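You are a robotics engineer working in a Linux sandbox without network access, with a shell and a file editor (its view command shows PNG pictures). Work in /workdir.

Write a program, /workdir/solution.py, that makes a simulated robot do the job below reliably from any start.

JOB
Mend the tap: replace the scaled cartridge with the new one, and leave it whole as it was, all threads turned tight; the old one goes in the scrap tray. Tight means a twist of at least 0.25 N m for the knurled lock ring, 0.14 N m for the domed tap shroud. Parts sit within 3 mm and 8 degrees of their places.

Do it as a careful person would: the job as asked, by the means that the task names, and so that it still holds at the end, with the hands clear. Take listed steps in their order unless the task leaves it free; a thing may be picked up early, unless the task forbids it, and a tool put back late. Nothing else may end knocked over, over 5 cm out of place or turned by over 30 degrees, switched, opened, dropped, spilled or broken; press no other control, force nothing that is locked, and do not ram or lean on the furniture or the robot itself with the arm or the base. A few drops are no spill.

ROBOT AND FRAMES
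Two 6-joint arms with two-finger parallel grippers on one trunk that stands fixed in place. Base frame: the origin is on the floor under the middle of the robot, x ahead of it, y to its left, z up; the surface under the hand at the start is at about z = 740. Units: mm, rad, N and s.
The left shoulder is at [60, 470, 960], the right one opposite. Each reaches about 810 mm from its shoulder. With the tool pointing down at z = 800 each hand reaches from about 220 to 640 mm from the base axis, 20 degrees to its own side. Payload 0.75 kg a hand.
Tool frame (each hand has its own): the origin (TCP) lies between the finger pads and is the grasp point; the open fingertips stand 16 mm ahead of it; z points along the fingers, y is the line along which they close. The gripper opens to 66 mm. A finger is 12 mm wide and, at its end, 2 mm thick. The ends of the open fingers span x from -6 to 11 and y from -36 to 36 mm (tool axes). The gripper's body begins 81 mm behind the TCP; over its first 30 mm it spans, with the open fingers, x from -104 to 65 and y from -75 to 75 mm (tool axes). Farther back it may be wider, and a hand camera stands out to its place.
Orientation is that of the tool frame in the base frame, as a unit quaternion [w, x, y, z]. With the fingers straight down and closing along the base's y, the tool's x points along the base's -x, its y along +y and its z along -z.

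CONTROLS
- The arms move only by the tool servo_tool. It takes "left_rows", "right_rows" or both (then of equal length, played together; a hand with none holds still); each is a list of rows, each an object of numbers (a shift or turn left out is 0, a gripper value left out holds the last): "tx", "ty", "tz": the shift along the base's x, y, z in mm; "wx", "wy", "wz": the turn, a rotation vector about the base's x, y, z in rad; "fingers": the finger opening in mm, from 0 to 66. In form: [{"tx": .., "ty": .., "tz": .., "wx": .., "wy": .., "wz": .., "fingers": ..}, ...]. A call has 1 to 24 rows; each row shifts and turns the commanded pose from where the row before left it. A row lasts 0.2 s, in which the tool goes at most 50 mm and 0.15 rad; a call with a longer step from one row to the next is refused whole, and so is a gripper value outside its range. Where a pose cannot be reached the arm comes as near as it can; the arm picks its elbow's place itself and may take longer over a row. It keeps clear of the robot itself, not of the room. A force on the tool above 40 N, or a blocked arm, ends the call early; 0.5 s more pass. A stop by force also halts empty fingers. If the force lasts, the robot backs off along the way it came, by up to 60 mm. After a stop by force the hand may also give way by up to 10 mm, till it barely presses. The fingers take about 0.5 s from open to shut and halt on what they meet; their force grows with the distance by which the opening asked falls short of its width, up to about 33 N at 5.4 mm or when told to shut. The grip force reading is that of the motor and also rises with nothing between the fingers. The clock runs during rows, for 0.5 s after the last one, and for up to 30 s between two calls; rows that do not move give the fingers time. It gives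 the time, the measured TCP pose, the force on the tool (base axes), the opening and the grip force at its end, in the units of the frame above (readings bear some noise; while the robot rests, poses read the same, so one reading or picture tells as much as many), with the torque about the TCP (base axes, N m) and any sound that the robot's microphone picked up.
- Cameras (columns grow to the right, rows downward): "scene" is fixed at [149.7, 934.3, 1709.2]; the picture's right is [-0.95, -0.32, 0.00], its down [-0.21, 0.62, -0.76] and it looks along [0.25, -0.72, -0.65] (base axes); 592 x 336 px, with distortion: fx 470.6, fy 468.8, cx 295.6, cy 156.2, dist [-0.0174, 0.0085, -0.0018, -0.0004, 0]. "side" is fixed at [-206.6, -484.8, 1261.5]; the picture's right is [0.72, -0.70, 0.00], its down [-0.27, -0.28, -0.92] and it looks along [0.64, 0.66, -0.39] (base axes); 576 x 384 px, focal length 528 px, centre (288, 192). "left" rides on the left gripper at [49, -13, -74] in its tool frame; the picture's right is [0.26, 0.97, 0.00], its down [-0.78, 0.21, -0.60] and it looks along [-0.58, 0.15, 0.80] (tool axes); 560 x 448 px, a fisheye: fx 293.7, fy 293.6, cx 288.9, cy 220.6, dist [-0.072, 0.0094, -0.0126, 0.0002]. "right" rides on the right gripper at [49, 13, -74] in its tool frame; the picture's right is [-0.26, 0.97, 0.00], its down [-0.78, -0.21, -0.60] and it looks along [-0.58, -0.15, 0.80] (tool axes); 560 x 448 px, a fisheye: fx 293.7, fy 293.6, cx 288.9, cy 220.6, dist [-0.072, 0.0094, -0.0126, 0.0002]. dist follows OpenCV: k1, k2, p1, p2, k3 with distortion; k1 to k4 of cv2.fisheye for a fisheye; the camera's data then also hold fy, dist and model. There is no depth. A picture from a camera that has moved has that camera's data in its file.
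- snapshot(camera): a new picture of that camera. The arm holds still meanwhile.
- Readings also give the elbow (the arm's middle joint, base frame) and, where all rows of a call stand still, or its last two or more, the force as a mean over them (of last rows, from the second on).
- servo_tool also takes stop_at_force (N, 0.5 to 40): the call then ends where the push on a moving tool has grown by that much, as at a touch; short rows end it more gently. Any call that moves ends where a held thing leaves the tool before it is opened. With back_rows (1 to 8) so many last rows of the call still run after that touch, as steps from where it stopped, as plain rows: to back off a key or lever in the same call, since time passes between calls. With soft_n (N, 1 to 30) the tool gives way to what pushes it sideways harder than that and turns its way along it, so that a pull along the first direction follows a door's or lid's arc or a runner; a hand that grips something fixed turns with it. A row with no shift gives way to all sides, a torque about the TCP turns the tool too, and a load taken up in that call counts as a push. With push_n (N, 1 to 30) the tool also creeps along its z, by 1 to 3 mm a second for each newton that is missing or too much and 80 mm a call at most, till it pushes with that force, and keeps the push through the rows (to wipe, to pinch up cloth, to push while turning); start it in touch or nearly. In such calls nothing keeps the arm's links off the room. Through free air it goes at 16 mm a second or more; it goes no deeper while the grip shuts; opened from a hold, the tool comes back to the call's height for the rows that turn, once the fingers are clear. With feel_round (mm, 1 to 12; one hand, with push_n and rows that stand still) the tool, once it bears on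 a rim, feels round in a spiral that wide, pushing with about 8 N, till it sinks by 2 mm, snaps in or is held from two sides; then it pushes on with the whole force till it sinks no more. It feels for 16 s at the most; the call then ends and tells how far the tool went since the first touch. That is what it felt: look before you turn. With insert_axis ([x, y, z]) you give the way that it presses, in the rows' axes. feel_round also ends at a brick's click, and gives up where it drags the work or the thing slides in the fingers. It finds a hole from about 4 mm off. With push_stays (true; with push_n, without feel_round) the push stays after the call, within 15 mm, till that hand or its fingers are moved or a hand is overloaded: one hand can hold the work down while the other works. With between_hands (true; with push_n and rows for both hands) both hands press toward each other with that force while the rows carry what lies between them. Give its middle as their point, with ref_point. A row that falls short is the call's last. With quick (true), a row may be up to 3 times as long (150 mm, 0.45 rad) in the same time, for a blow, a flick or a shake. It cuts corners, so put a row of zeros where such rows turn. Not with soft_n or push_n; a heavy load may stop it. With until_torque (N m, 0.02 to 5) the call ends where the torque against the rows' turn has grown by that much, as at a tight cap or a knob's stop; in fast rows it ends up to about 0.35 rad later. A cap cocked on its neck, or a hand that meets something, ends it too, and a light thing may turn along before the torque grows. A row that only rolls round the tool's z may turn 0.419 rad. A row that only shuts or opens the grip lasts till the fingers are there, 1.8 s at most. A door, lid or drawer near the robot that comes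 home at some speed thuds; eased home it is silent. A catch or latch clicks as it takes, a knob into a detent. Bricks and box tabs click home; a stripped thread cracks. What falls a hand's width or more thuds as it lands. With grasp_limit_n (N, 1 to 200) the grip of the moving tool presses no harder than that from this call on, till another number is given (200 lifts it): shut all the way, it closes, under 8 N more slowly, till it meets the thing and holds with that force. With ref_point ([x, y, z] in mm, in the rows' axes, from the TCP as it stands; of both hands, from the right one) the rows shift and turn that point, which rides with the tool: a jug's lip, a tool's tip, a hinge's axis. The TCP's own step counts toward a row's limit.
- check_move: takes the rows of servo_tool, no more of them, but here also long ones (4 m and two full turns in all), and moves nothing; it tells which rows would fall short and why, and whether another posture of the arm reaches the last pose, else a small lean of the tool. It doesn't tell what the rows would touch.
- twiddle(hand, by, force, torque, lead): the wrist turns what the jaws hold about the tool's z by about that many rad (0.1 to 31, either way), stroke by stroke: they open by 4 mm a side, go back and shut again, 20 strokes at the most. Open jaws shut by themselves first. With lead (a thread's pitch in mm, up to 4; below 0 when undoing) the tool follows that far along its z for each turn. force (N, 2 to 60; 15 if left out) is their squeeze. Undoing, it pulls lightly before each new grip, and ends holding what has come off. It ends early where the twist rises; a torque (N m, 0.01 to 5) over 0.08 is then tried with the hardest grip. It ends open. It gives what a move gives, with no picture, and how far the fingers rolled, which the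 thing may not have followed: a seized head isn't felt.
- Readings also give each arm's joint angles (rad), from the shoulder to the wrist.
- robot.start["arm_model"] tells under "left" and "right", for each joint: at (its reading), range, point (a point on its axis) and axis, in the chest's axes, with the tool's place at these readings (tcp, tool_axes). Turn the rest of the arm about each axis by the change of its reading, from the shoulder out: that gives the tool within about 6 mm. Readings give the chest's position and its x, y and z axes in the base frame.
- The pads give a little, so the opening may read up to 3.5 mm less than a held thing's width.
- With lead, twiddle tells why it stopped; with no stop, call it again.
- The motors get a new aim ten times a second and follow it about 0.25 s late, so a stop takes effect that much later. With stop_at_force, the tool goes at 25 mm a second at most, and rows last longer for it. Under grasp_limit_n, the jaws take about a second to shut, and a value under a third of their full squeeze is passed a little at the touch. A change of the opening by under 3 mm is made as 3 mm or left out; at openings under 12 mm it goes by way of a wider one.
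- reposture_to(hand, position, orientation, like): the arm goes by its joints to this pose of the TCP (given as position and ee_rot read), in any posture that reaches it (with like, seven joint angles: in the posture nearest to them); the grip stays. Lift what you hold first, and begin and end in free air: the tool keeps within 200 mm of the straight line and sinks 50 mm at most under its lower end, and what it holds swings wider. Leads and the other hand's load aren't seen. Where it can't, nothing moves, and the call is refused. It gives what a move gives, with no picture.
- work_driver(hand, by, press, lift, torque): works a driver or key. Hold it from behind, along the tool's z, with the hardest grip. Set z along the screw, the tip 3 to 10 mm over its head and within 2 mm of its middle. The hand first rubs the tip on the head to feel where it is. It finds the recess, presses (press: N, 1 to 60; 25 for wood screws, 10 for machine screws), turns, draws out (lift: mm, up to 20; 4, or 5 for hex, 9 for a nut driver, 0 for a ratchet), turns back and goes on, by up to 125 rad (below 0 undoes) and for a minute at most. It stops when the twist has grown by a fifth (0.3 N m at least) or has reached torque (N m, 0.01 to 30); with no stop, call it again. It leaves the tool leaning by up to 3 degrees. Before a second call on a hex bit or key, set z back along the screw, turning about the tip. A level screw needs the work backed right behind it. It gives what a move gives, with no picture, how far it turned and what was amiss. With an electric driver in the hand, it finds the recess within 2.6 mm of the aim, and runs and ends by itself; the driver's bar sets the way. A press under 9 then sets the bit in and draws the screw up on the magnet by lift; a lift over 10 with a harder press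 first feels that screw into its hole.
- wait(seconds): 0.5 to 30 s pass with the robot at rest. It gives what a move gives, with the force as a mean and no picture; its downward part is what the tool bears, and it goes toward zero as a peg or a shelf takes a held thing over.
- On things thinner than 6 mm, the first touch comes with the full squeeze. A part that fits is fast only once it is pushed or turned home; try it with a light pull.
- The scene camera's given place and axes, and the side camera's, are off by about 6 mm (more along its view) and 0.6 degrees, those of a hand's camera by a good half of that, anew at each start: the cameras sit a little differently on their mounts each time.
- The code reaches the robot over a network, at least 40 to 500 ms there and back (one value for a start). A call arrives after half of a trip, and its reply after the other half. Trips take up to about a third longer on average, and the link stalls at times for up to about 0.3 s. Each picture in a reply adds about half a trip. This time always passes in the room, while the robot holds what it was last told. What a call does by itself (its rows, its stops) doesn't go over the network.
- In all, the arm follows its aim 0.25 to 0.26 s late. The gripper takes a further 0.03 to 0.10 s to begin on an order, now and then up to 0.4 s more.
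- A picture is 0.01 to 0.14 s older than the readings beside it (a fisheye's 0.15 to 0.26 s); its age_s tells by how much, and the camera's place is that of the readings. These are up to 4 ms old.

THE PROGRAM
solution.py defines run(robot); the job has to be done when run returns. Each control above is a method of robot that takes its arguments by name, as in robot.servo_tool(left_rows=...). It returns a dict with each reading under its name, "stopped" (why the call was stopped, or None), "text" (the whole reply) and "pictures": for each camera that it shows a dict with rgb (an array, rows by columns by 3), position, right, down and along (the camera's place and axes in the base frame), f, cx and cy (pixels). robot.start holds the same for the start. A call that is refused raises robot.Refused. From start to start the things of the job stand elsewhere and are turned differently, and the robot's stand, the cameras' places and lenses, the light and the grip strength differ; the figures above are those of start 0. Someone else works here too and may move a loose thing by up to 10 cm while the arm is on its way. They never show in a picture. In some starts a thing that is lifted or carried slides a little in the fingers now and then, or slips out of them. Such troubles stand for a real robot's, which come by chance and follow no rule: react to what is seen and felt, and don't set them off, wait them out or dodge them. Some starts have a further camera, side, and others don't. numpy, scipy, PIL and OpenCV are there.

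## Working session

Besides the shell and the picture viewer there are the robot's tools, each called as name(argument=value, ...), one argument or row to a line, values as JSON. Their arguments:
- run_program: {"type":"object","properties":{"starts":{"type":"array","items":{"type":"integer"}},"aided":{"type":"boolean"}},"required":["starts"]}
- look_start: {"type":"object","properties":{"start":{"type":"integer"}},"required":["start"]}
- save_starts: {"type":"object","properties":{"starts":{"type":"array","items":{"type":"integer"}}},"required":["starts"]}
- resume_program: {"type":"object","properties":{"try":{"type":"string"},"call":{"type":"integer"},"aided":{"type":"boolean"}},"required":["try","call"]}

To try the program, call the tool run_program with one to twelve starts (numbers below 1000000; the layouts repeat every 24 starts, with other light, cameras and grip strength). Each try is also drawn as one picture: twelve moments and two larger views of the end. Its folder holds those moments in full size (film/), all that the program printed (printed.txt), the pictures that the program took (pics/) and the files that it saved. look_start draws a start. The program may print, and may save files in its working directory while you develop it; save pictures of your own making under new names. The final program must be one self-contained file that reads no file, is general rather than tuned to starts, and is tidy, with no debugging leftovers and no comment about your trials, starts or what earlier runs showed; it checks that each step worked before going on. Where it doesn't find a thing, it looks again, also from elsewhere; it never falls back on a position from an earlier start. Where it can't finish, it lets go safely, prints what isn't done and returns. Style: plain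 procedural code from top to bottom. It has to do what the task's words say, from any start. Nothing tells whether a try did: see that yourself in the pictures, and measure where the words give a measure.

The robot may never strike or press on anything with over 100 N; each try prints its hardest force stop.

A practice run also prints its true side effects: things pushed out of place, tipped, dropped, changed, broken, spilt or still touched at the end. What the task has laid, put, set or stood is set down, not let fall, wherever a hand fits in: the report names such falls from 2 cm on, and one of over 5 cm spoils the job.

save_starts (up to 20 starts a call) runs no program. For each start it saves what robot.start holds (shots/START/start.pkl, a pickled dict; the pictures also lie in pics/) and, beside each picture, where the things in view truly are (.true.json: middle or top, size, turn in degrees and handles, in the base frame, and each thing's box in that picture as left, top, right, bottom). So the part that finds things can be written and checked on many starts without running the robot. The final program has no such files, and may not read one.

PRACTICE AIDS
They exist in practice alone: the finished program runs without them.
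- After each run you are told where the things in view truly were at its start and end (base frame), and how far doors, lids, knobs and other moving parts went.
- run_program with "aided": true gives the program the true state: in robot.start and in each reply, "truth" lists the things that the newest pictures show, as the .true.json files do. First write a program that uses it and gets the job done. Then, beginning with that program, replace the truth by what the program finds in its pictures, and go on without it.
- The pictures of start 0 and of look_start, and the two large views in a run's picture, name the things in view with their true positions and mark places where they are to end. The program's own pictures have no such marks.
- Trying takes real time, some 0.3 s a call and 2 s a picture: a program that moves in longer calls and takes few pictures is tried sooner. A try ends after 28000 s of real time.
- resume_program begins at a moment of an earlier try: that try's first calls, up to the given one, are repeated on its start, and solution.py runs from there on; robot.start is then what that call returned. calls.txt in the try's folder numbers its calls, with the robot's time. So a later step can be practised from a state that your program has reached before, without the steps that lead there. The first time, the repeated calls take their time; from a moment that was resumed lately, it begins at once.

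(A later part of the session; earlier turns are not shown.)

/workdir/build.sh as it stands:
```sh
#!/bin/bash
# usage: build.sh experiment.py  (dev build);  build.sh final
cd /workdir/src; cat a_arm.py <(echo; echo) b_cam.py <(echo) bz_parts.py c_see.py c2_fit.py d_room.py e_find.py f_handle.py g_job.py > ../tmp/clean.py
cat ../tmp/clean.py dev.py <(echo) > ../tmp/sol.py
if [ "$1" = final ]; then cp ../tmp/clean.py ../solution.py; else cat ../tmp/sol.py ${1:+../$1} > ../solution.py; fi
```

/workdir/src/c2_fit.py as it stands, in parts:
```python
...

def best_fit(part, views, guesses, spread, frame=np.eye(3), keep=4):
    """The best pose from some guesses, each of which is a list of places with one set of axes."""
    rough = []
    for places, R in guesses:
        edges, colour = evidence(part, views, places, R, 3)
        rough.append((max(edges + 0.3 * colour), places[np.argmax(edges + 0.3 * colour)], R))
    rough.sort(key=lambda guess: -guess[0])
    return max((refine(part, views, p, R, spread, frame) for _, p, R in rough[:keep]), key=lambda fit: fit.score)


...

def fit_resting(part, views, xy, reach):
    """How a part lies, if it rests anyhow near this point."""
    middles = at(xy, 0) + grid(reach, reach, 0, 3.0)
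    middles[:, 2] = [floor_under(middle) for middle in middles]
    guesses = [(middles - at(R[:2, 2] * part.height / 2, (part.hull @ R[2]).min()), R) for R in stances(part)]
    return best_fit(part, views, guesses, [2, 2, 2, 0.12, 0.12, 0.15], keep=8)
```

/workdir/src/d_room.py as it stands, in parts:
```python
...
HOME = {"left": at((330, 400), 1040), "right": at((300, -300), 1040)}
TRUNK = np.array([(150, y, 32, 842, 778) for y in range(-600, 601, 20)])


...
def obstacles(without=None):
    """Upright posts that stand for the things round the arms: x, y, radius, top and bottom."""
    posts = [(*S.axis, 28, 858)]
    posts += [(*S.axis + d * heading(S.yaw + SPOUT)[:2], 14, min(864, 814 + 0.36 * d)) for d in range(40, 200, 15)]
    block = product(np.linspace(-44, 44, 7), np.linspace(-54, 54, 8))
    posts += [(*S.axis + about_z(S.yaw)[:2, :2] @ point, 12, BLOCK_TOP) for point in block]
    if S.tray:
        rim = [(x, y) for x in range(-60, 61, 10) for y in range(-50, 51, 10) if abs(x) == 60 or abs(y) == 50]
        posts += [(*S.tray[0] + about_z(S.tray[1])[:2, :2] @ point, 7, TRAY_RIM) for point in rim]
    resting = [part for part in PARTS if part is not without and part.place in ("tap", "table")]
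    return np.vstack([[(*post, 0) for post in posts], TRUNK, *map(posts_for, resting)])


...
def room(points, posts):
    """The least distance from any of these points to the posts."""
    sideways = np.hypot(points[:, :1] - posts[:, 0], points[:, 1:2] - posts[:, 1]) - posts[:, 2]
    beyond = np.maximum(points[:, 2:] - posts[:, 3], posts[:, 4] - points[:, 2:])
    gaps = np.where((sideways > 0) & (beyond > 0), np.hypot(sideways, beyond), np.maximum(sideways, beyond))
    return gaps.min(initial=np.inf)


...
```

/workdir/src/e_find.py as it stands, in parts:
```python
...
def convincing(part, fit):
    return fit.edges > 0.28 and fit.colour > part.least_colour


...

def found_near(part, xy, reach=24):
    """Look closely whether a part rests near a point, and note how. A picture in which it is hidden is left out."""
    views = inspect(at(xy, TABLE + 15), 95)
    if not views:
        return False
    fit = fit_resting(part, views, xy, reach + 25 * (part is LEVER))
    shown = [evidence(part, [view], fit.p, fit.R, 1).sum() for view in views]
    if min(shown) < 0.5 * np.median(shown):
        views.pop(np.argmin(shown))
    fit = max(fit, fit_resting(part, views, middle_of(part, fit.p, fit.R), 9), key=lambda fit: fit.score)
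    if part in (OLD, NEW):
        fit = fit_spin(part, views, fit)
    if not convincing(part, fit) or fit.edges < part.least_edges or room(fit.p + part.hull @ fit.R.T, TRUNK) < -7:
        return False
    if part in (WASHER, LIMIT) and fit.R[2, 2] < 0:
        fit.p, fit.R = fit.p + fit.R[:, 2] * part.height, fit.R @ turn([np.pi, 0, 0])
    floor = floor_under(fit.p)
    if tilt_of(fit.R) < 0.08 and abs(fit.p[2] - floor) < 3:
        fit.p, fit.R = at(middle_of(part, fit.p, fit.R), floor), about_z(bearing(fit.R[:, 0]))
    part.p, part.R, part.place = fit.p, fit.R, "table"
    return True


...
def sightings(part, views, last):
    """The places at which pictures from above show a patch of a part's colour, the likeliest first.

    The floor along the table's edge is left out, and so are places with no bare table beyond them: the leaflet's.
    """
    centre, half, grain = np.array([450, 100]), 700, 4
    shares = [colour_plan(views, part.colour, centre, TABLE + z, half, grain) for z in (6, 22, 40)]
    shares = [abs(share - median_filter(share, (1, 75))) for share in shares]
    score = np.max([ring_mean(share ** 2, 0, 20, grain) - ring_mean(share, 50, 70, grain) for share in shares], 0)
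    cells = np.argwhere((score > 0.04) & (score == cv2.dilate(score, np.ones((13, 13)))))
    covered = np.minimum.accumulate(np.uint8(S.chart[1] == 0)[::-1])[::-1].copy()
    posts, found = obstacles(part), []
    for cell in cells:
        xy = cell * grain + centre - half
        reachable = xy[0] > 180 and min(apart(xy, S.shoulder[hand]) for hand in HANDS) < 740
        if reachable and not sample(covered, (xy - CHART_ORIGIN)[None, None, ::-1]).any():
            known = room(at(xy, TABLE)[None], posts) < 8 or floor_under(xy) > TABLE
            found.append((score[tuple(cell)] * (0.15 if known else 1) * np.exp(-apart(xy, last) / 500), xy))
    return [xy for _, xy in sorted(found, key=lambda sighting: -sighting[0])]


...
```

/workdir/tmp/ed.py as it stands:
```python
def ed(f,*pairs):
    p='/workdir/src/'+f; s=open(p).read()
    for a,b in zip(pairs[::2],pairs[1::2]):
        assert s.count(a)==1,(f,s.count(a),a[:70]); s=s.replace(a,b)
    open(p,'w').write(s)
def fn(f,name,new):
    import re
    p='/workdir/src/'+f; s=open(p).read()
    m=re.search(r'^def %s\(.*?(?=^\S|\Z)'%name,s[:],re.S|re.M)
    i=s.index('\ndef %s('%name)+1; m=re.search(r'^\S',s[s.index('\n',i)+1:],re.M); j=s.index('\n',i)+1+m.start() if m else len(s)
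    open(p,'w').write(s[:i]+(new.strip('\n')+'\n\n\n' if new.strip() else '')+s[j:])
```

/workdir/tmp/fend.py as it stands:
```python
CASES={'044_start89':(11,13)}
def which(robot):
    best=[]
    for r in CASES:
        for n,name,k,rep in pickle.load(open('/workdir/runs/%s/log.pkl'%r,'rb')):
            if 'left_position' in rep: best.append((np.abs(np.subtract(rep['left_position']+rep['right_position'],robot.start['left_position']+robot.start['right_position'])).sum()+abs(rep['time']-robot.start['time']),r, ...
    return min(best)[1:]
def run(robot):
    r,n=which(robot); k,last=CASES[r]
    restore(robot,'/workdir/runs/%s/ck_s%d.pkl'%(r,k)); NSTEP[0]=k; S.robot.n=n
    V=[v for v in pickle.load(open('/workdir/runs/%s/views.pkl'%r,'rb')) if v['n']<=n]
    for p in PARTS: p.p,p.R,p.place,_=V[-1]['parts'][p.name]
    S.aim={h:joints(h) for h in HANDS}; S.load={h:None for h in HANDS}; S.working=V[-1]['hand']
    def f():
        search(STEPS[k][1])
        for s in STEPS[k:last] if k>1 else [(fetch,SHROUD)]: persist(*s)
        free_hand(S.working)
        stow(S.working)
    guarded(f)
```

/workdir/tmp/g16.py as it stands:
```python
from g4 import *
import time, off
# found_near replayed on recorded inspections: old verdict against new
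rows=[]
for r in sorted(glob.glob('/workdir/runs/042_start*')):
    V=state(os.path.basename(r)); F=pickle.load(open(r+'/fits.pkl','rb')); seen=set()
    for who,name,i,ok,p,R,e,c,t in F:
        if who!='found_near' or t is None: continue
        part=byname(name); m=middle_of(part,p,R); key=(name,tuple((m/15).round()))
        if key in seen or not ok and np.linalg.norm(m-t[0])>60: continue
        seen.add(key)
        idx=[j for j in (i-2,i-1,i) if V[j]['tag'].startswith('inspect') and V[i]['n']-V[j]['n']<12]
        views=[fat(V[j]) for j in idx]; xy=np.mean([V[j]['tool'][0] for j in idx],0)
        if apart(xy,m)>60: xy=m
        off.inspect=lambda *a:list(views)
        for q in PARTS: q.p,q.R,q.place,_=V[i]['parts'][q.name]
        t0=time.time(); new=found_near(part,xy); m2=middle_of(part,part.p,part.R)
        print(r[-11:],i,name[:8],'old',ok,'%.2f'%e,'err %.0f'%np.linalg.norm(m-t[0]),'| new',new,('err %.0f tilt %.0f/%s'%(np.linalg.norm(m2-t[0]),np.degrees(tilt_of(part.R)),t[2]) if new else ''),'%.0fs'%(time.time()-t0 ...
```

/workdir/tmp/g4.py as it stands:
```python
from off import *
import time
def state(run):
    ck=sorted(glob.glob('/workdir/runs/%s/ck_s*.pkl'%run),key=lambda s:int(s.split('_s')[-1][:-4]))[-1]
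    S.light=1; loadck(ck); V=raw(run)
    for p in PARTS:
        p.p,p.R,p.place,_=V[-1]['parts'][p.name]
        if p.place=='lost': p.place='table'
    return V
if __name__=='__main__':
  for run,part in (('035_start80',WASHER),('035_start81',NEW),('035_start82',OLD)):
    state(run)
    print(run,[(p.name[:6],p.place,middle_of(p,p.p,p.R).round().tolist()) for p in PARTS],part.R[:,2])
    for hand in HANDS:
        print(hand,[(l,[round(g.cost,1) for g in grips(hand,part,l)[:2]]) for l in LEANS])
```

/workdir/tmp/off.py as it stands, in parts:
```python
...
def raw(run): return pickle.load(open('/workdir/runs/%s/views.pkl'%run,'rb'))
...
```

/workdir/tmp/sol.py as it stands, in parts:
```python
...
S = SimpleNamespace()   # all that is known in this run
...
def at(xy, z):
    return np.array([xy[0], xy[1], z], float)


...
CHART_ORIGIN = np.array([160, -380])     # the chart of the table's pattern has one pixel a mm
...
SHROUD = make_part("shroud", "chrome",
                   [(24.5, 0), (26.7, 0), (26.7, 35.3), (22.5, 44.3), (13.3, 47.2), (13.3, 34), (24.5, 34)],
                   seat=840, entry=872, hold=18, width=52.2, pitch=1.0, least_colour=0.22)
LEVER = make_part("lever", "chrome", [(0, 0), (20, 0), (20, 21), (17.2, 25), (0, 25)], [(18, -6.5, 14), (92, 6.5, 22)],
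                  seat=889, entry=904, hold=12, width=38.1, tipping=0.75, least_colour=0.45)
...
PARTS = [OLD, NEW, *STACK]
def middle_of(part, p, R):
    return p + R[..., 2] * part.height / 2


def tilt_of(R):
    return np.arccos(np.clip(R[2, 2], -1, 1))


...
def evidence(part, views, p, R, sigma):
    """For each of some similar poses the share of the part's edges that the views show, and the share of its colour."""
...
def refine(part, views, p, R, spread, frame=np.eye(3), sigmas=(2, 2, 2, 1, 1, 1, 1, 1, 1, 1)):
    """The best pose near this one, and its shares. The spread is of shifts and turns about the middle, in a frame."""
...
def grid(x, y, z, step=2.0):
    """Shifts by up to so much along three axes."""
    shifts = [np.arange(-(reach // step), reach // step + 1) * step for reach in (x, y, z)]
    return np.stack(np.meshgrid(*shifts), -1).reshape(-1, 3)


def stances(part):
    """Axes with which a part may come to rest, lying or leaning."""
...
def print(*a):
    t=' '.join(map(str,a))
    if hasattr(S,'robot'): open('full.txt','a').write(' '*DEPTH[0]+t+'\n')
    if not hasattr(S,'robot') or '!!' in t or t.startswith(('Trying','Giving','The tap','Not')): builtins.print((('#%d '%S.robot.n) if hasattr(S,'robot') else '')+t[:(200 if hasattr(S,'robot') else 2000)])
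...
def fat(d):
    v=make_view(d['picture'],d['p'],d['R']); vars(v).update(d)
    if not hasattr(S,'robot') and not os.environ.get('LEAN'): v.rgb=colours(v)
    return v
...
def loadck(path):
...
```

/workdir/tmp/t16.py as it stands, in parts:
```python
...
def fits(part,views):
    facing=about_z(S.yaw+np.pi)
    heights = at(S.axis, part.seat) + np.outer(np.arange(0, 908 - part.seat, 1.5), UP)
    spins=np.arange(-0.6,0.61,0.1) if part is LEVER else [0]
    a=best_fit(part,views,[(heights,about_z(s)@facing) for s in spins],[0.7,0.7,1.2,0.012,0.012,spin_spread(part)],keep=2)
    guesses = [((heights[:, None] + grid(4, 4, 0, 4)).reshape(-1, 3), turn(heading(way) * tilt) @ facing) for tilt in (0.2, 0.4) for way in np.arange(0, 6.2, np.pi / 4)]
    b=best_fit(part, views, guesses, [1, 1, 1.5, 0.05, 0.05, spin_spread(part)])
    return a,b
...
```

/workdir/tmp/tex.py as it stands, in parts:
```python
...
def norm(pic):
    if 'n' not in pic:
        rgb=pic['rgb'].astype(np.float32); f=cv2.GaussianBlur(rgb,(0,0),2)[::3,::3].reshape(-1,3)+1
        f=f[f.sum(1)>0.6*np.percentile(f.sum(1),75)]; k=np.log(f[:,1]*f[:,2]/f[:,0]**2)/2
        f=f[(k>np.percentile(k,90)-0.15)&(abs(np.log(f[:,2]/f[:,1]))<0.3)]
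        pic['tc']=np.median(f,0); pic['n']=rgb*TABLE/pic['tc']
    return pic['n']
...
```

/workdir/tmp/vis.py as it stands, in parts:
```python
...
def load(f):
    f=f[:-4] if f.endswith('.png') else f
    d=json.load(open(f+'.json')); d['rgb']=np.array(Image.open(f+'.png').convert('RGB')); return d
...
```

```bash
cd /workdir/tmp && cat > g14.py <<'EOF'
from g4 import *
import time
state('044_start89')
def fit2(part,views,xy,reach,sigma,step,keep,hop=False):
    middles = at(xy, 0) + grid(reach, reach, 0, step); middles[:,2]=740
    rough=[]
    for R in stances(part):
        places=middles - at(R[:2, 2] * part.height / 2, (part.hull @ R[2]).min())
        e,c=evidence(part,views,places,R,sigma); k=np.argmax(e+0.3*c); rough.append((e[k]+0.3*c[k],places[k],R))
    rough.sort(key=lambda r:-r[0]); fits=[refine(part,views,p,R,[2,2,2,0.12,0.12,0.15]) for s,p,R in rough[:keep]]
    if hop:
        more=[]
        for f in sorted(fits,key=lambda f:-f.score)[:4]:
            places=f.p+grid(8,8,2,1.0)[::1]; e,c=evidence(part,views,places,f.R,1); k=np.argmax(e+0.25*c)
            more.append(refine(part,views,places[k],f.R,[1,1,1,0.06,0.06,0.06],sigmas=(1,)*6))
        fits+=more
    return max(fits,key=lambda f:f.score)
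cases=[('045_start89',11,(210,168)),('044_start89',71,(210,168)),('045_start89',36,(182,132)),('035_start84',74,None),('035_start85',104,None),('035_start85',16,None),('042_start93',16,None)]
for r,i,xy in cases:
    V=raw(r); F=[f for f in pickle.load(open('/workdir/runs/%s/fits.pkl'%r,'rb')) if f[2]==i and f[0]=='found_near'][0]
    views=[fat(V[j]) for j in (i-2,i-1,i)]; m=middle_of(SHROUD,F[4],F[5]); t=F[-1][0]; out=[]
    for args in ((3,3.,8),(2,2.,8),(1.4,1.5,8),(3,3.,8,True)):
        t0=time.time(); f=fit2(SHROUD,views,m,9,*args); out.append('e %.2f err %.0f tilt %.0f %.0fs'%(f.edges,np.linalg.norm(middle_of(SHROUD,f.p,f.R)-t),np.degrees(tilt_of(f.R)),time.time()-t0))
    print(r,i,' | '.join(out))
EOF
python g14.py
```

```text
045_start89 11 e 0.25 err 3 tilt 91 4s | e 0.35 err 1 tilt 90 4s | e 0.35 err 1 tilt 90 7s | e 0.27 err 3 tilt 85 6s
044_start89 71 e 0.26 err 8 tilt 86 4s | e 0.36 err 1 tilt 90 4s | e 0.36 err 1 tilt 90 7s | e 0.27 err 9 tilt 87 5s
045_start89 36 e 0.26 err 6 tilt 93 4s | e 0.26 err 7 tilt 87 4s | e 0.29 err 4 tilt 83 7s | e 0.29 err 1 tilt 92 5s
035_start84 74 e 0.36 err 4 tilt 89 4s | e 0.36 err 4 tilt 89 4s | e 0.45 err 1 tilt 89 6s | e 0.45 err 1 tilt 89 5s
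035_start85 104 e 0.35 err 4 tilt 88 4s | e 0.45 err 1 tilt 91 4s | e 0.44 err 1 tilt 91 6s | e 0.45 err 1 tilt 91 4s
035_start85 16 e 0.45 err 1 tilt 89 3s | e 0.45 err 1 tilt 89 3s | e 0.45 err 1 tilt 89 5s | e 0.45 err 1 tilt 89 4s
042_start93 16 e 0.50 err 1 tilt 91 3s | e 0.50 err 1 tilt 91 3s | e 0.50 err 1 tilt 91 5s | e 0.50 err 1 tilt 91 4s
```

```bash
cd /workdir/tmp && python - <<'EOF'
from ed import *
ed('c2_fit.py',
'def best_fit(part, views, guesses, spread, frame=np.eye(3), keep=4):','def best_fit(part, views, guesses, spread, frame=np.eye(3), keep=4, grain=3):',
'edges, colour = evidence(part, views, places, R, 3)','edges, colour = evidence(part, views, places, R, grain)',
'def fit_resting(part, views, xy, reach):','def fit_resting(part, views, xy, reach, grain):',
'grid(reach, reach, 0, 3.0)','grid(reach, reach, 0, grain)',
'[2, 2, 2, 0.12, 0.12, 0.15], keep=8)','[2, 2, 2, 0.12, 0.12, 0.15], keep=8, grain=grain)')
ed('e_find.py',
'reach + 25 * (part is LEVER))','reach + 25 * (part is LEVER), 3)',
'middle_of(part, fit.p, fit.R), 9), key','middle_of(part, fit.p, fit.R), 9, 1.5), key')
EOF
cd .. && ./build.sh && cd tmp && sed -i "s#glob.glob('/workdir/runs/042_start\*')#glob.glob('/workdir/runs/04[24]_start8[89]')+glob.glob('/workdir/runs/042_start9[014]')+glob.glob('/workdir/runs/035_start8[45]')#" g16.py && sed -i "s/if who!='found_near' or t is None:/if who!='found_near' or t is None or i==2:/" g16.py && LEAN=1 timeout 575 python -u g16.py > g17.txt 2>&1; cut -c1- g17.txt
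```

```text
035_start84 19 thrust w old True 0.79 err 0 | new True err 0 tilt 0/0 3s
035_start84 28 scaled c old True 0.40 err 1 | new True err 1 tilt 90/90 9s
035_start84 35 scaled c old True 0.37 err 1 | new True err 1 tilt 0/0 9s
035_start84 40 new cart old True 0.47 err 1 | new True err 1 tilt 0/0 11s
035_start84 74 shroud old True 0.36 err 4 | new True err 1 tilt 89/90 7s
035_start84 79 shroud old True 0.66 err 1 | new True err 1 tilt 0/0 8s
035_start84 95 lever old True 0.53 err 1 | new True err 1 tilt 0/0 12s
035_start85 16 shroud old True 0.45 err 1 | new True err 1 tilt 89/90 8s
035_start85 25 hot limi old True 0.71 err 1 | new True err 1 tilt 0/0 3s
035_start85 51 new cart old True 0.44 err 0 | new True err 0 tilt 0/0 11s
035_start85 72 new cart old True 0.49 err 0 | new True err 0 tilt 0/0 11s
035_start85 104 shroud old True 0.36 err 4 | new True err 1 tilt 91/90 8s
042_start88 31 new cart old True 0.50 err 1 | new True err 1 tilt 0/0 11s
042_start88 58 lock rin old True 0.61 err 1 | new True err 1 tilt 90/90 5s
042_start88 63 lock rin old True 0.78 err 1 | new True err 1 tilt 0/0 5s
042_start88 91 lever old True 0.55 err 36 | new True err 36 tilt 179/180 12s
042_start88 96 lever old True 0.38 err 39 | new True err 36 tilt 91/90 11s
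042_start88 101 lever old True 0.50 err 1 | new True err 1 tilt 8/0 12s
042_start89 13 shroud old False 0.13 err 57 | new False  8s
042_start89 16 shroud old False 0.22 err 45 | new False  7s
042_start89 29 shroud old False 0.17 err 28 | new False  10s
042_start89 56 shroud old False 0.10 err 37 | new False  10s
042_start89 66 shroud old False 0.18 err 32 | new False  9s
042_start89 93 shroud old True 0.29 err 57 | new False  7s
042_start89 104 lock rin old True 0.52 err 2 | new True err 2 tilt 121/123 6s
042_start89 115 scaled c old True 0.43 err 3 | new True err 3 tilt 90/90 10s
042_start89 127 scaled c old True 0.44 err 2 | new True err 2 tilt 90/90 10s
042_start89 137 new cart old True 0.49 err 0 | new True err 0 tilt 0/0 11s
042_start89 153 thrust w old True 0.35 err 222 | new False  2s
042_start89 156 shroud old False 0.21 err 44 | new False  6s
042_start89 183 thrust w old True 0.35 err 223 | new False  2s
042_start89 186 shroud old False 0.17 err 20 | new False  8s
042_start89 198 shroud old False 0.15 err 28 | new False  8s
042_start89 201 shroud old False 0.12 err 57 | new False  8s
042_start89 204 shroud old True 0.36 err 145 | new False  7s
042_start89 220 thrust w old True 0.36 err 223 | new False  2s
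042_start90 17 lock rin old True 0.53 err 1 | new True err 1 tilt 179/180 7s
042_start90 33 scaled c old True 0.45 err 2 | new True err 2 tilt 91/90 10s
042_start90 40 scaled c old True 0.43 err 2 | new True err 2 tilt 90/90 10s
042_start90 43 new cart old True 0.48 err 1 | new True err 1 tilt 0/0 12s
042_start90 59 thrust w old True 0.80 err 1 | new True err 0 tilt 0/0 3s
042_start90 71 thrust w old True 0.78 err 1 | new True err 0 tilt 0/0 3s
042_start90 82 lock rin old True 0.63 err 1 | new True err 1 tilt 91/90 6s
042_start90 87 lock rin old True 0.73 err 0 | new True err 0 tilt 0/0 7s
042_start91 17 lock rin old True 0.77 err 0 | new True err 0 tilt 0/0 7s
042_start91 36 scaled c old True 0.46 err 1 | new True err 1 tilt 90/90 13s
042_start91 43 scaled c old True 0.43 err 1 | new True err 1 tilt 91/90 12s
042_start91 53 new cart old True 0.53 err 2 | new True err 2 tilt 91/90 14s
042_start94 29 scaled c old True 0.45 err 1 | new True err 1 tilt 91/90 12s
042_start94 42 scaled c old True 0.45 err 2 | new True err 2 tilt 91/90 10s
042_start94 45 new cart old True 0.49 err 1 | new True err 1 tilt 0/0 12s
042_start94 61 thrust w old True 0.80 err 1 | new True err 0 tilt 0/0 3s
042_start94 98 shroud old True 0.34 err 292 | new False  9s
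042_start94 116 shroud old True 0.29 err 340 | new False  10s
042_start94 132 shroud old True 0.45 err 337 | new False  10s
044_start89 14 thrust w old True 0.29 err 371 | new False  4s
044_start89 20 thrust w old True 0.68 err 1 | new True err 1 tilt 59/121 4s
044_start89 32 thrust w old True 0.78 err 0 | new True err 0 tilt 0/180 4s
044_start89 43 lock rin old True 0.63 err 0 | new True err 1 tilt 90/90 7s
044_start89 62 shroud old True 0.31 err 164 | new False  9s
044_start89 71 shroud old True 0.28 err 7 | new False  10s
044_start89 90 shroud old False 0.12 err 57 | new False  10s
044_start89 173 shroud old False 0.15 err 28 | new False  10s
044_start89 207 shroud old False 0.15 err 46 | new False  10s
```

```bash
cd /workdir/tmp && cat > g18.py <<'EOF'
from off import *
out=[]
for r in sorted(glob.glob('/workdir/runs/03[145]_start*')+glob.glob('/workdir/runs/042_start*')):
    ch,vs=pickle.load(open(r+'/base.pkl','rb')); S.light=1; loadck(r+'/ck_s0.pkl')
    b=(ch[1]>0); rows=np.nonzero(b[:,400:900].sum(1)>20)[0]
    out.append('%s:%d(ax %d)'%(r[-2:],rows[0]+160,S.axis[0]))
print(' '.join(out))
EOF
python g18.py
```

```text
50:176(ax 471) 58:168(ax 467) 61:186(ax 482) 62:205(ax 519) 65:202(ax 516) 67:175(ax 471) 70:200(ax 514) 71:164(ax 461) 72:173(ax 468) 73:181(ax 477) 74:175(ax 471) 75:187(ax 485) 76:176(ax 473) 77:180(ax 475) 78:171(ax 467) 79:160(ax 458) 80:165(ax 461) 81:177(ax 477) 82:172(ax 468) 83:181(ax 481) 84:169(ax 464) 85:184(ax 482) 86:204(ax 518) 87:166(ax 464) 88:178(ax 478) 89:203(ax 517) 90:168(ax 468) 91:175(ax 470) 92:176(ax 471) 93:177(ax 475) 94:201(ax 515) 95:165(ax 461)
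```

```bash
cd /workdir/tmp && python - <<'EOF'
from ed import *
ed('e_find.py',
'''    if not convincing(part, fit) or fit.edges < part.least_edges or room(fit.p + part.hull @ fit.R.T, TRUNK) < -7:
        return False
''','''    overhang = table_edge() - middle_of(part, fit.p, fit.R)[0]
    if not convincing(part, fit) or fit.edges < part.least_edges or overhang > 9:
        return False
''',
'reachable = xy[0] > 180 and','reachable = xy[0] > table_edge() and',
'''def found_near(part''','''def table_edge():
    """The x at which the table begins."""
    return CHART_ORIGIN[0] + np.argmax(np.count_nonzero(S.chart[1], axis=1) > 20)


def found_near(part''')
ed('d_room.py',
'''TRUNK = np.array([(150, y, 32, 842, 778) for y in range(-600, 601, 20)])
''','',
'''    resting = [part for part in PARTS if part is not without''','''    trunk = [(150, y, 32, 842, 778) for y in range(-600, 601, 20)]
    resting = [part for part in PARTS if part is not without''',
'TRUNK, *map','trunk, *map')
EOF
cd .. && ./build.sh && cd tmp && cat > g18.py <<'EOF'
from off import *
out=[]
for r in sorted(glob.glob('/workdir/runs/03[145]_start*')+glob.glob('/workdir/runs/042_start*')):
    S.light=1; loadck(r+'/ck_s0.pkl'); out.append('%s:%d(%d)'%(r[-2:],table_edge(),S.axis[0]-table_edge()))
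print(' '.join(out))
EOF
python g18.py; sed -i "s#glob.glob('/workdir/runs/04\[24\]_start8\[89\]')+glob.glob('/workdir/runs/042_start9\[014\]')+glob.glob('/workdir/runs/035_start8\[45\]')#glob.glob('/workdir/runs/04[24]_start89')+glob.glob('/workdir/runs/042_start9[34]')+glob.glob('/workdir/runs/041_start87')#; s/if who!='found_near' or t is None or i==2:/if who!='found_near' or t is None or i==2 or name not in('shroud','thrust washer'):/" g16.py && LEAN=1 timeout 560 python -u g16.py
```

```text
50:174(297) 58:166(301) 61:186(296) 62:201(318) 65:201(315) 67:175(296) 70:195(319) 71:164(297) 72:172(296) 73:181(296) 74:172(299) 75:187(298) 76:175(298) 77:178(297) 78:169(298) 79:160(298) 80:160(301) 81:174(303) 82:168(300) 83:180(301) 84:168(296) 85:184(298) 86:201(317) 87:164(300) 88:176(302) 89:201(316) 90:166(302) 91:174(296) 92:171(300) 93:177(298) 94:196(319) 95:165(296)
041_start87 8 shroud old True 0.48 err 0 | new False  7s
041_start87 12 shroud old True 0.44 err 1 | new True err 1 tilt 179/180 8s
041_start87 17 shroud old True 0.44 err 1 | new True err 1 tilt 89/90 7s
042_start89 13 shroud old False 0.13 err 57 | new False  7s
042_start89 16 shroud old False 0.22 err 45 | new False  6s
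042_start89 29 shroud old False 0.17 err 28 | new False  8s
042_start89 56 shroud old False 0.10 err 37 | new False  8s
042_start89 66 shroud old False 0.18 err 32 | new False  8s
042_start89 93 shroud old True 0.29 err 57 | new False  7s
042_start89 153 thrust w old True 0.35 err 222 | new False  2s
042_start89 156 shroud old False 0.21 err 44 | new False  7s
042_start89 183 thrust w old True 0.35 err 223 | new False  2s
042_start89 186 shroud old False 0.17 err 20 | new False  8s
042_start89 198 shroud old False 0.15 err 28 | new False  8s
042_start89 201 shroud old False 0.12 err 57 | new False  8s
042_start89 204 shroud old True 0.36 err 145 | new False  7s
042_start89 220 thrust w old True 0.36 err 223 | new False  3s
042_start93 16 shroud old True 0.50 err 1 | new True err 1 tilt 91/90 8s
042_start93 42 thrust w old True 0.76 err 1 | new True err 0 tilt 0/0 3s
042_start94 61 thrust w old True 0.80 err 1 | new True err 0 tilt 0/0 3s
042_start94 98 shroud old True 0.34 err 292 | new False  8s
042_start94 116 shroud old True 0.29 err 340 | new False  8s
042_start94 132 shroud old True 0.45 err 337 | new False  8s
044_start89 14 thrust w old True 0.29 err 371 | new False  3s
044_start89 20 thrust w old True 0.68 err 1 | new True err 1 tilt 59/121 3s
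044_start89 32 thrust w old True 0.78 err 0 | new True err 0 tilt 0/180 3s
044_start89 62 shroud old True 0.31 err 164 | new False  7s
044_start89 71 shroud old True 0.28 err 7 | new True err 1 tilt 90/90 8s
044_start89 90 shroud old False 0.12 err 57 | new False  8s
044_start89 173 shroud old False 0.15 err 28 | new False  8s
044_start89 207 shroud old False 0.15 err 46 | new False  8s
```

```bash
cd /workdir/tmp && grep -n "found_near" ../runs/041_start87/full.txt | head -3 | cut -c1-150; sed -e "s#glob.glob('/workdir/runs/04\[24\]_start89')+glob.glob('/workdir/runs/042_start9\[34\]')+##" -e "s/if apart(xy,m)>60: xy=m/print(xy,m); xy=m+[9,9,0]/" g16.py > g19.py; LEAN=1 python g19.py; cd ..; ./build.sh tmp/fend.py; awk 'length>120' tmp/clean.py
```

```text
2: found_near(shroud, [214 464]) #173
3:  fit found_near shroud v8 OK e 0.48 c 0.49 mid [202.5 460.5 766.1] tilt 90.5 moved [-238.2  284.3 -189.1] | true d [-0.3 -0.  -0.1] tilt 90
13: found_near(shroud, [203. 461. 766.]) #203
[249.71 463.43 856.29] [202.49 460.55 766.05]
041_start87 8 shroud old True 0.48 err 0 | new True err 0 tilt 91/90 7s
[237.22 458.68 854.96] [218.16 481.61 763.51]
041_start87 12 shroud old True 0.44 err 1 | new True err 1 tilt 179/180 8s
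[380.03 299.84 848.95] [390.97 295.52 767.76]
041_start87 17 shroud old True 0.44 err 1 | new True err 1 tilt 89/90 7s
```

resume_program(
  try="044_start89",
  call=1690,
  aided=true,
)

```text
start 89: the program ran to its end; ended at 3757 s after 243 calls; force stops 0; side effects: none; picture: runs/046_start89/film.png
truly, at the start (base frame, mm): new cartridge middle [421.0, 263.0, 779.0], turned -107.0 degrees; domed tap shroud middle [520.0, 135.0, 864.0], turned -90.0 degrees; tap lever middle [484.0, 135.0, 902.0], turned -90.0 degrees; scrap tray top [525.0, -140.0, 744.0], turned -90.0 degrees; scrap tray middle [525.0, -140.0, 751.0], turned -90.0 degrees
truly, at the end (base frame, mm): new cartridge middle [518.0, 135.0, 865.0], turned -87.0 degrees; hot limit ring middle [520.0, 135.0, 876.0], turned -87.0 degrees; knurled lock ring middle [520.0, 135.0, 858.0], turned -63.0 degrees; domed tap shroud middle [520.0, 135.0, 864.0], turned 78.0 degrees; tap lever middle [484.0, 134.0, 902.0], turned -89.0 degrees; scaled cartridge middle [525.0, -142.0, 783.0], turned -22.0 degrees; scrap tray top [525.0, -140.0, 744.0], turned -90.0 degrees; scrap tray middle [525.0, -140.0, 751.0], turned -90.0 degrees
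```

```bash
cd /workdir && ./build.sh final && python -m py_compile solution.py && wc -l solution.py && grep -c "truth\|pickle\|open(" solution.py
```

```text
1722 solution.py
0
```

run_program(
  starts=[1000,1001,1002,1003,1004,1005,1006,1007],
)

```text
start 1000: the program ran to its end; ended at 1649 s after 887 calls; force stops 0; side effects: none; picture: runs/047_start1000/film.png
truly, at the start (base frame, mm): new cartridge middle [412.0, 273.0, 779.0], turned -67.0 degrees; domed tap shroud middle [470.0, 135.0, 864.0], turned -90.0 degrees; tap lever middle [434.0, 135.0, 902.0], turned -90.0 degrees; scrap tray top [475.0, -140.0, 744.0], turned -90.0 degrees; scrap tray middle [475.0, -140.0, 751.0], turned -90.0 degrees
truly, at the end (base frame, mm): new cartridge middle [469.0, 135.0, 865.0], turned -91.0 degrees; domed tap shroud middle [470.0, 135.0, 864.0], turned 172.0 degrees; tap lever middle [434.0, 135.0, 902.0], turned -90.0 degrees; scaled cartridge middle [475.0, -137.0, 783.0], turned -170.0 degrees; scrap tray top [475.0, -140.0, 744.0], turned -90.0 degrees; scrap tray middle [475.0, -140.0, 751.0], turned -90.0 degrees
Trying again: the part slipped out of the fingers.
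Trying again: the shroud is not where it was.
The tap is mended.

start 1001: the program ran to its end; ended at 1577 s after 886 calls; force stops 1, the hardest at 40 N; side effects: none; picture: runs/047_start1001/film.png
truly, at the start (base frame, mm): new cartridge middle [421.0, 263.0, 779.0], turned -107.0 degrees; domed tap shroud middle [520.0, 135.0, 864.0], turned -90.0 degrees; tap lever middle [484.0, 135.0, 902.0], turned -90.0 degrees; scrap tray top [525.0, -140.0, 744.0], turned -90.0 degrees; scrap tray middle [525.0, -140.0, 751.0], turned -90.0 degrees
truly, at the end (base frame, mm): new cartridge middle [518.0, 135.0, 865.0], turned -91.0 degrees; domed tap shroud middle [520.0, 135.0, 864.0], turned 176.0 degrees; tap lever middle [484.0, 134.0, 902.0], turned -89.0 degrees; scaled cartridge middle [527.0, -134.0, 783.0], turned -175.0 degrees; scrap tray top [525.0, -140.0, 744.0], turned -90.0 degrees; scrap tray middle [525.0, -140.0, 751.0], turned -90.0 degrees
The tap is mended.

start 1002: the program ran to its end; ended at 1566 s after 807 calls; force stops 0; side effects: none; picture: runs/047_start1002/film.png
truly, at the start (base frame, mm): new cartridge middle [309.0, 93.0, 779.0], turned 177.0 degrees; domed tap shroud middle [470.0, 135.0, 864.0], turned -90.0 degrees; tap lever middle [434.0, 135.0, 902.0], turned -90.0 degrees; scrap tray top [508.0, -77.0, 744.0], turned 150.0 degrees; scrap tray middle [508.0, -77.0, 751.0], turned 150.0 degrees
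truly, at the end (base frame, mm): new cartridge middle [468.0, 135.0, 865.0], turned -90.0 degrees; domed tap shroud middle [470.0, 135.0, 864.0], turned 160.0 degrees; tap lever middle [434.0, 134.0, 902.0], turned -89.0 degrees; scaled cartridge middle [509.0, -76.0, 783.0], turned -170.0 degrees; scrap tray top [508.0, -77.0, 744.0], turned 150.0 degrees; scrap tray middle [508.0, -77.0, 751.0], turned 150.0 degrees
The tap is mended.

start 1003: the program ran to its end; ended at 1579 s after 829 calls; force stops 0; side effects: none; picture: runs/047_start1003/film.png
truly, at the start (base frame, mm): new cartridge middle [593.0, -58.0, 779.0], turned 33.0 degrees; domed tap shroud middle [470.0, 135.0, 864.0], turned -90.0 degrees; tap lever middle [434.0, 135.0, 902.0], turned -90.0 degrees; scrap tray top [475.0, -140.0, 744.0], turned -90.0 degrees; scrap tray middle [475.0, -140.0, 751.0], turned -90.0 degrees
truly, at the end (base frame, mm): new cartridge middle [468.0, 135.0, 865.0], turned -90.0 degrees; domed tap shroud middle [470.0, 135.0, 864.0], turned -180.0 degrees; tap lever middle [434.0, 133.0, 902.0], turned -88.0 degrees; scaled cartridge middle [474.0, -141.0, 783.0], turned -167.0 degrees; scrap tray top [475.0, -140.0, 744.0], turned -90.0 degrees; scrap tray middle [475.0, -140.0, 751.0], turned -90.0 degrees
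Trying again: the shroud has turned in the fingers.
The tap is mended.

start 1004: the program ran to its end; ended at 1814 s after 906 calls; force stops 0; side effects: none; picture: runs/047_start1004/film.png
truly, at the start (base frame, mm): new cartridge middle [317.0, 177.0, 779.0], turned 2.0 degrees; domed tap shroud middle [470.0, 135.0, 864.0], turned -90.0 degrees; tap lever middle [434.0, 135.0, 902.0], turned -90.0 degrees; scrap tray top [475.0, -140.0, 744.0], turned -90.0 degrees; scrap tray middle [475.0, -140.0, 751.0], turned -90.0 degrees; tap leaflet middle [675.0, 57.0, 873.0], turned -90.0 degrees
truly, at the end (base frame, mm): new cartridge middle [468.0, 135.0, 865.0], turned -90.0 degrees; domed tap shroud middle [470.0, 135.0, 864.0], turned 168.0 degrees; tap lever middle [434.0, 136.0, 902.0], turned -91.0 degrees; scaled cartridge middle [483.0, -135.0, 761.0], turned -150.0 degrees; scrap tray top [475.0, -140.0, 744.0], turned -90.0 degrees; scrap tray middle [475.0, -140.0, 751.0], turned -90.0 degrees
Trying again: the part slipped out of the fingers.
Trying again: the lock ring is not where it was.
The tap is mended.

start 1005: the program ran to its end; ended at 1345 s after 779 calls; force stops 0; side effects: none; picture: runs/047_start1005/film.png
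truly, at the start (base frame, mm): new cartridge middle [449.0, 12.0, 779.0], turned 132.0 degrees; domed tap shroud middle [470.0, 135.0, 864.0], turned -90.0 degrees; tap lever middle [434.0, 135.0, 902.0], turned -90.0 degrees; scrap tray top [475.0, -140.0, 744.0], turned -90.0 degrees; scrap tray middle [475.0, -140.0, 751.0], turned -90.0 degrees
truly, at the end (base frame, mm): new cartridge middle [468.0, 135.0, 865.0], turned -90.0 degrees; domed tap shroud middle [470.0, 135.0, 864.0], turned 169.0 degrees; tap lever middle [434.0, 135.0, 902.0], turned -90.0 degrees; scaled cartridge middle [479.0, -136.0, 783.0], turned -171.0 degrees; scrap tray top [475.0, -140.0, 744.0], turned -90.0 degrees; scrap tray middle [475.0, -140.0, 751.0], turned -90.0 degrees
The tap is mended.

start 1006: the program ran to its end; ended at 1547 s after 798 calls; force stops 1, the hardest at 40 N; side effects: none; picture: runs/047_start1006/film.png
truly, at the start (base frame, mm): new cartridge middle [366.0, 121.0, 779.0], turned 140.0 degrees; domed tap shroud middle [520.0, 135.0, 864.0], turned -90.0 degrees; tap lever middle [484.0, 135.0, 902.0], turned -90.0 degrees; scrap tray top [529.0, -31.0, 744.0], turned -70.0 degrees; scrap tray middle [529.0, -31.0, 751.0], turned -70.0 degrees
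truly, at the end (base frame, mm): new cartridge middle [518.0, 135.0, 865.0], turned -90.0 degrees; domed tap shroud middle [520.0, 135.0, 864.0], turned -170.0 degrees; tap lever middle [484.0, 135.0, 902.0], turned -90.0 degrees; scaled cartridge middle [526.0, -29.0, 783.0], turned -168.0 degrees; scrap tray top [529.0, -31.0, 744.0], turned -70.0 degrees
Trying again: the part slipped out of the fingers.
The tap is mended.

start 1007: the program ran to its end; ended at 1475 s after 844 calls; force stops 0; side effects: none; picture: runs/047_start1007/film.png
truly, at the start (base frame, mm): new cartridge middle [453.0, 169.0, 779.0], turned 123.0 degrees; domed tap shroud middle [470.0, 85.0, 864.0], turned -90.0 degrees; tap lever middle [434.0, 85.0, 902.0], turned -90.0 degrees; scrap tray top [526.0, -96.0, 744.0], turned -7.0 degrees; scrap tray middle [526.0, -96.0, 751.0], turned -7.0 degrees
truly, at the end (base frame, mm): new cartridge middle [469.0, 85.0, 865.0], turned -87.0 degrees; domed tap shroud middle [470.0, 85.0, 864.0], turned 165.0 degrees; tap lever middle [434.0, 85.0, 902.0], turned -89.0 degrees; scaled cartridge middle [526.0, -93.0, 783.0], turned -160.0 degrees; scrap tray top [526.0, -96.0, 744.0], turned -7.0 degrees; scrap tray middle [526.0, -96.0, 751.0], turned -7.0 degrees
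The tap is mended.
```

View /workdir/runs/047_start1004/film.png

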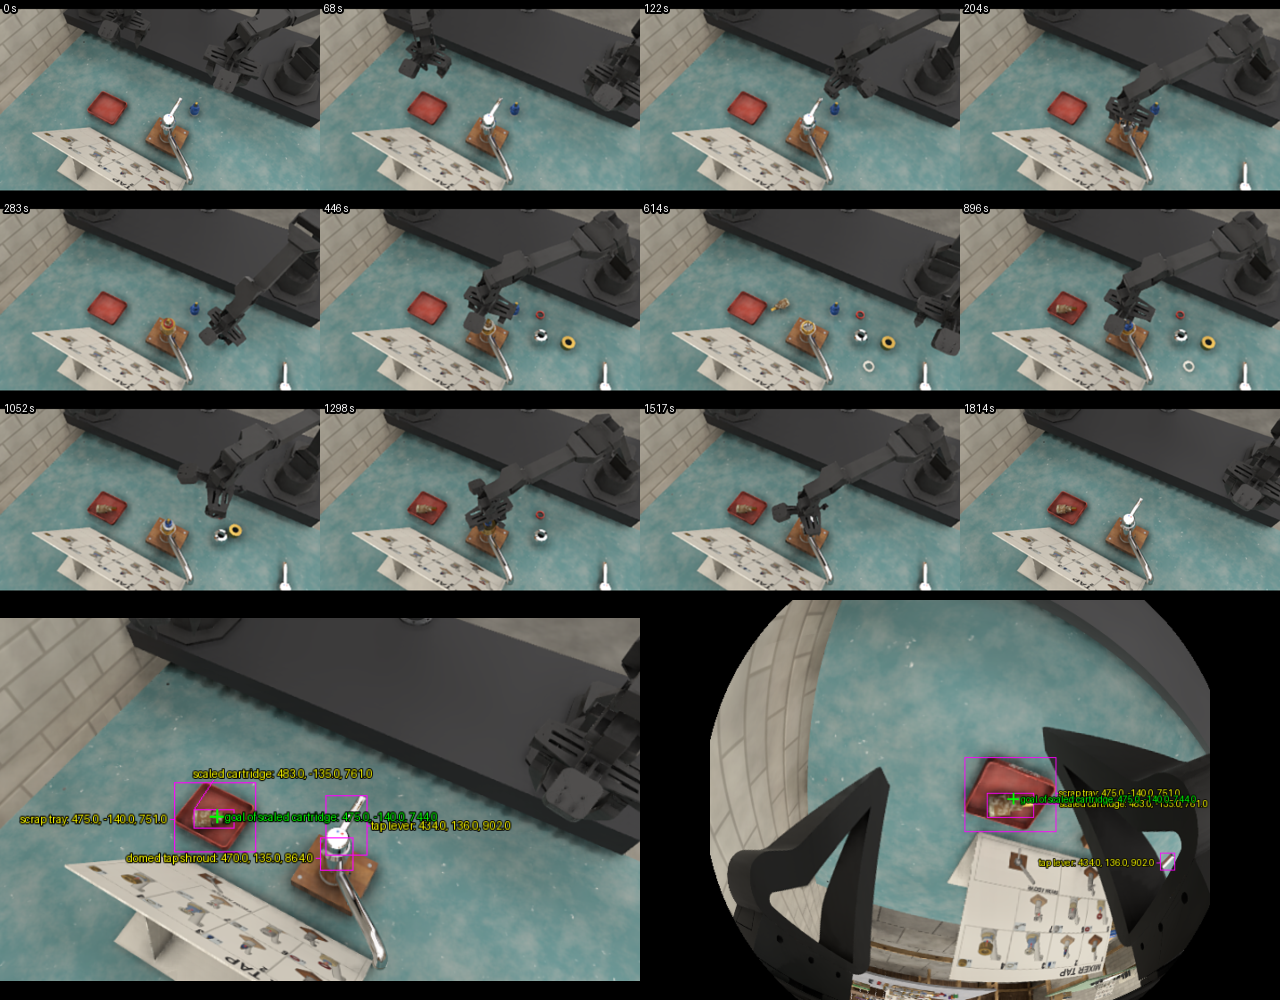

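```bash
cd /workdir && ls runs/047_start1004 && ls runs/047_start1004/pics | wc -l && head -5 runs/047_start1004/calls.txt && cat src/a_arm.py | sed -n 150,312p
```

```text
calls.txt
film
film.png
pics
printed.txt
solution.py
220
1 1.1 s servo_tool
2 2.3 s servo_tool
3 4.7 s servo_tool
4 6.9 s servo_tool
5 7.2 s snapshot

def within_reach(hand, p, R, point=np.zeros(3)):
    """A pose, leant about a point of the tool as far as it takes for the wrist to get there."""
    pivot, hinge = p + R @ point, heading(outward(hand, p) - np.pi / 2)
    for _ in range(150):
        if stretch(hand, p, R) < REACH:
            break
        R = turn(0.004 * hinge) @ R
        p = pivot - R @ point
    return p, R


def strain(hand, p, R):
    """How much a pose twists the wrist and stretches the arm; infinite if it is out of reach."""
    if stretch(hand, p, R) > REACH:
        return np.inf
    q = posture(hand, p, R)
    missed = np.linalg.norm(true_pose(hand, q, S.errors[hand])[0] - p)
    if np.any(q < JOINT_LOW) or np.any(q > JOINT_HIGH) or missed > 0.5:
        return np.inf
    return 0.1 * abs(q[5]) + 0.2 * abs(q[3]) + 0.01 * max(0, stretch(hand, p, R) - 550)


# ---------------------------------------------------------------- motion
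def servo(hand, rows, **options):
    for first in range(0, len(rows), 24):
        try:
            S.reading = S.robot.servo_tool(**{hand + "_rows": rows[first:first + 24]}, **options)
        except S.robot.Refused:
            S.aim[hand] = joints(hand)
            raise Trouble("a move was refused")
        S.snapped |= "snap" in S.reading["text"]
        if S.reading["stopped"]:
            S.aim[hand] = joints(hand)
            if "left the tool" in S.reading["stopped"]:
                raise Trouble("the part slipped out of the fingers")
            break
    return S.reading["stopped"]


def row(shift, spin=(0, 0, 0)):
    return dict(zip(("tx", "ty", "tz", "wx", "wy", "wz"), map(float, (*shift, *spin))))


def command(hand, q):
    """The pose that has to be commanded for the joints to be drawn to q in spite of their weight."""
    radius = 306 * np.sin(q[1] + 0.196) + 300 * np.sin(q[1] + q[2])
    return forward(hand, q - np.array([0, 0.07 * (radius - 200), 0, 0, 14, 0]) / 1000)[:2]


def aim_along(hand, aims, rest=1, **options):
    """Lead the joints' aims through these angles. The arm follows them as far as friction and contact let it."""
    poses, rows = [command(hand, q) for q in [S.aim[hand], *aims]], []
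    for (p0, R0), (p1, R1) in zip(poses, poses[1:]):
        shift, spin = p1 - p0, turn_vector(R1 @ R0.T)
        only_rolls = np.linalg.norm(shift) < 1e-6 and np.linalg.norm(np.cross(spin, R0[:, 2])) < 1e-6
        pieces = int(max(np.linalg.norm(shift) / 49, np.linalg.norm(spin) / (0.41 if only_rolls else 0.148))) + 1
        rows += [row(shift.round(5) / pieces, spin / pieces)] * pieces
    S.aim[hand] = aims[-1]
    return servo(hand, rows + [{}] * rest, **options)


def follow(hand, path, rest=1, free=True, **options):
    """Lead the joints along a path, a row for each point, taking up their dead bands as they reverse.

    In free air the place where the joints end tells anew where their aims lie.
    """
    q = first = joints(hand)
    slack, aims = np.clip(S.aim[hand] - q, -DEAD_BAND, DEAD_BAND), []
    for ahead in path:
        moving = abs(ahead - q) * len(path) > 0.0004
        slack = np.where(moving, DEAD_BAND * np.sign(ahead - q), slack * 0.7 ** (1 / len(path)))
        if not aims and len(path) > 1:
            aims.append(q + slack)
        q = ahead
        aims.append(q + slack)
    stopped = aim_along(hand, aims, rest, **options)
    if free and stopped:
        raise Trouble("the %s arm was stopped on its way" % hand)
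    if free:
        lag = np.clip(S.aim[hand] - joints(hand), -DEAD_BAND, DEAD_BAND)
        S.aim[hand] = joints(hand) + np.where(abs(q - first) > 0.06, slack, lag)
    return stopped


def way(hand, p, R, step):
    """Poses, so many mm apart at the most, on the straight way to a pose. They turn the way that the wrist allows."""
    q, (p0, R0) = joints(hand), tool(hand)
    roll = wrap(bearing(R[:, 1]) - bearing(R0[:, 1]))
    if abs(roll) > 1.0:
        goal = posture(hand, p, R)
        expected = SIDE[hand] * ((goal[0] - q[0]) - (goal[5] - q[5]))
        roll = expected + wrap(roll - expected)
    lean = turn_vector(R @ (about_z(roll) @ R0).T)
    count = int(max(np.linalg.norm(p - p0) / step, (abs(roll) + np.linalg.norm(lean)) / 0.135)) + 1
    shares = np.arange(1, count + 1) / count
    return [(p0 + share * (p - p0), turn(share * lean) @ about_z(share * roll) @ R0) for share in shares]


def trace(hand, poses, **options):
    path, pivot = [joints(hand)], S.load[hand].held[0] if S.load[hand] else np.zeros(3)
    for p, R in poses:
        path.append(joints_for(hand, *within_reach(hand, p, R, pivot), path[-1]))
    return follow(hand, path[1:], **options)


def move(hand, p, R=None, step=35.0, **options):
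    return trace(hand, way(hand, p, tool(hand)[1] if R is None else R, step), **options)


def trim(hand, p, R, point=np.zeros(3), across=0.6, along=1.0, angle=0.016, tries=10):
    """Close in on a pose in free air, above all with this point of the tool.

    The wrist, which sticks least, makes the finest steps.
    """
    (p, R), weight = within_reach(hand, p, R, point), np.array([1, 1, 0.5, 30, 30, 30])
    for _ in range(tries):
        here, axes = tool(hand)
        error = np.r_[p + R @ point - here - axes @ point, turn_vector(R @ axes.T)]
        if np.hypot(*error[:2]) < across and abs(error[2]) < along and np.linalg.norm(error[3:]) < angle:
            return True
        q = joints(hand)
        jacobian = forward(hand, q)[2]
        jacobian[:3] += np.cross(jacobian[3:].T, axes @ point).T
        for used in ([3, 4, 5], [2, 3, 4, 5], [0, 2, 3, 4, 5], [0, 1, 2, 3, 4, 5]):
            step = np.zeros(6)
            step[used] = np.linalg.lstsq(jacobian[:, used] * weight[:, None], error * weight, rcond=0.004)[0]
            left = error - jacobian @ step
            if abs(left[2]) < 0.7 * along and np.linalg.norm(left[3:]) < 0.7 * angle:
                break
        follow(hand, [q + 0.85 * step])
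    return False


def spin(hand, angle, step=2.8, rest=1, **options):
    """Roll the wrist alone, anticlockwise as seen from above."""
    roll = np.array([0, 0, 0, 0, 0, -SIDE[hand] * angle])
    count = int(np.ceil(abs(angle) / step))
    return aim_along(hand, [S.aim[hand] + roll * (k + 1) / count for k in range(count)], rest, **options)


def bear(hand, p, R, force):
    """Go to a pose in touch and push straight down there. Only the joints that carry the push aim beyond the pose."""
    q = joints(hand)
    goal = joints_for(hand, p, R, q) - force * forward(hand, q)[2][2] * GIVE
    return follow(hand, np.linspace(q, goal, 4 + force // 3)[1:], rest=2, free=False)


def relax(hand):
    """Stop pressing on whatever the hand or its load touches."""
    aim_along(hand, [joints(hand)], rest=2)


def set_fingers(hand, opening, **options):
    servo(hand, [{"fingers": float(np.clip(opening, 0, OPEN))}, {}], **options)
    return width_of(hand)


def width_of(hand):
    return S.reading[hand + "_grip_width"]
```

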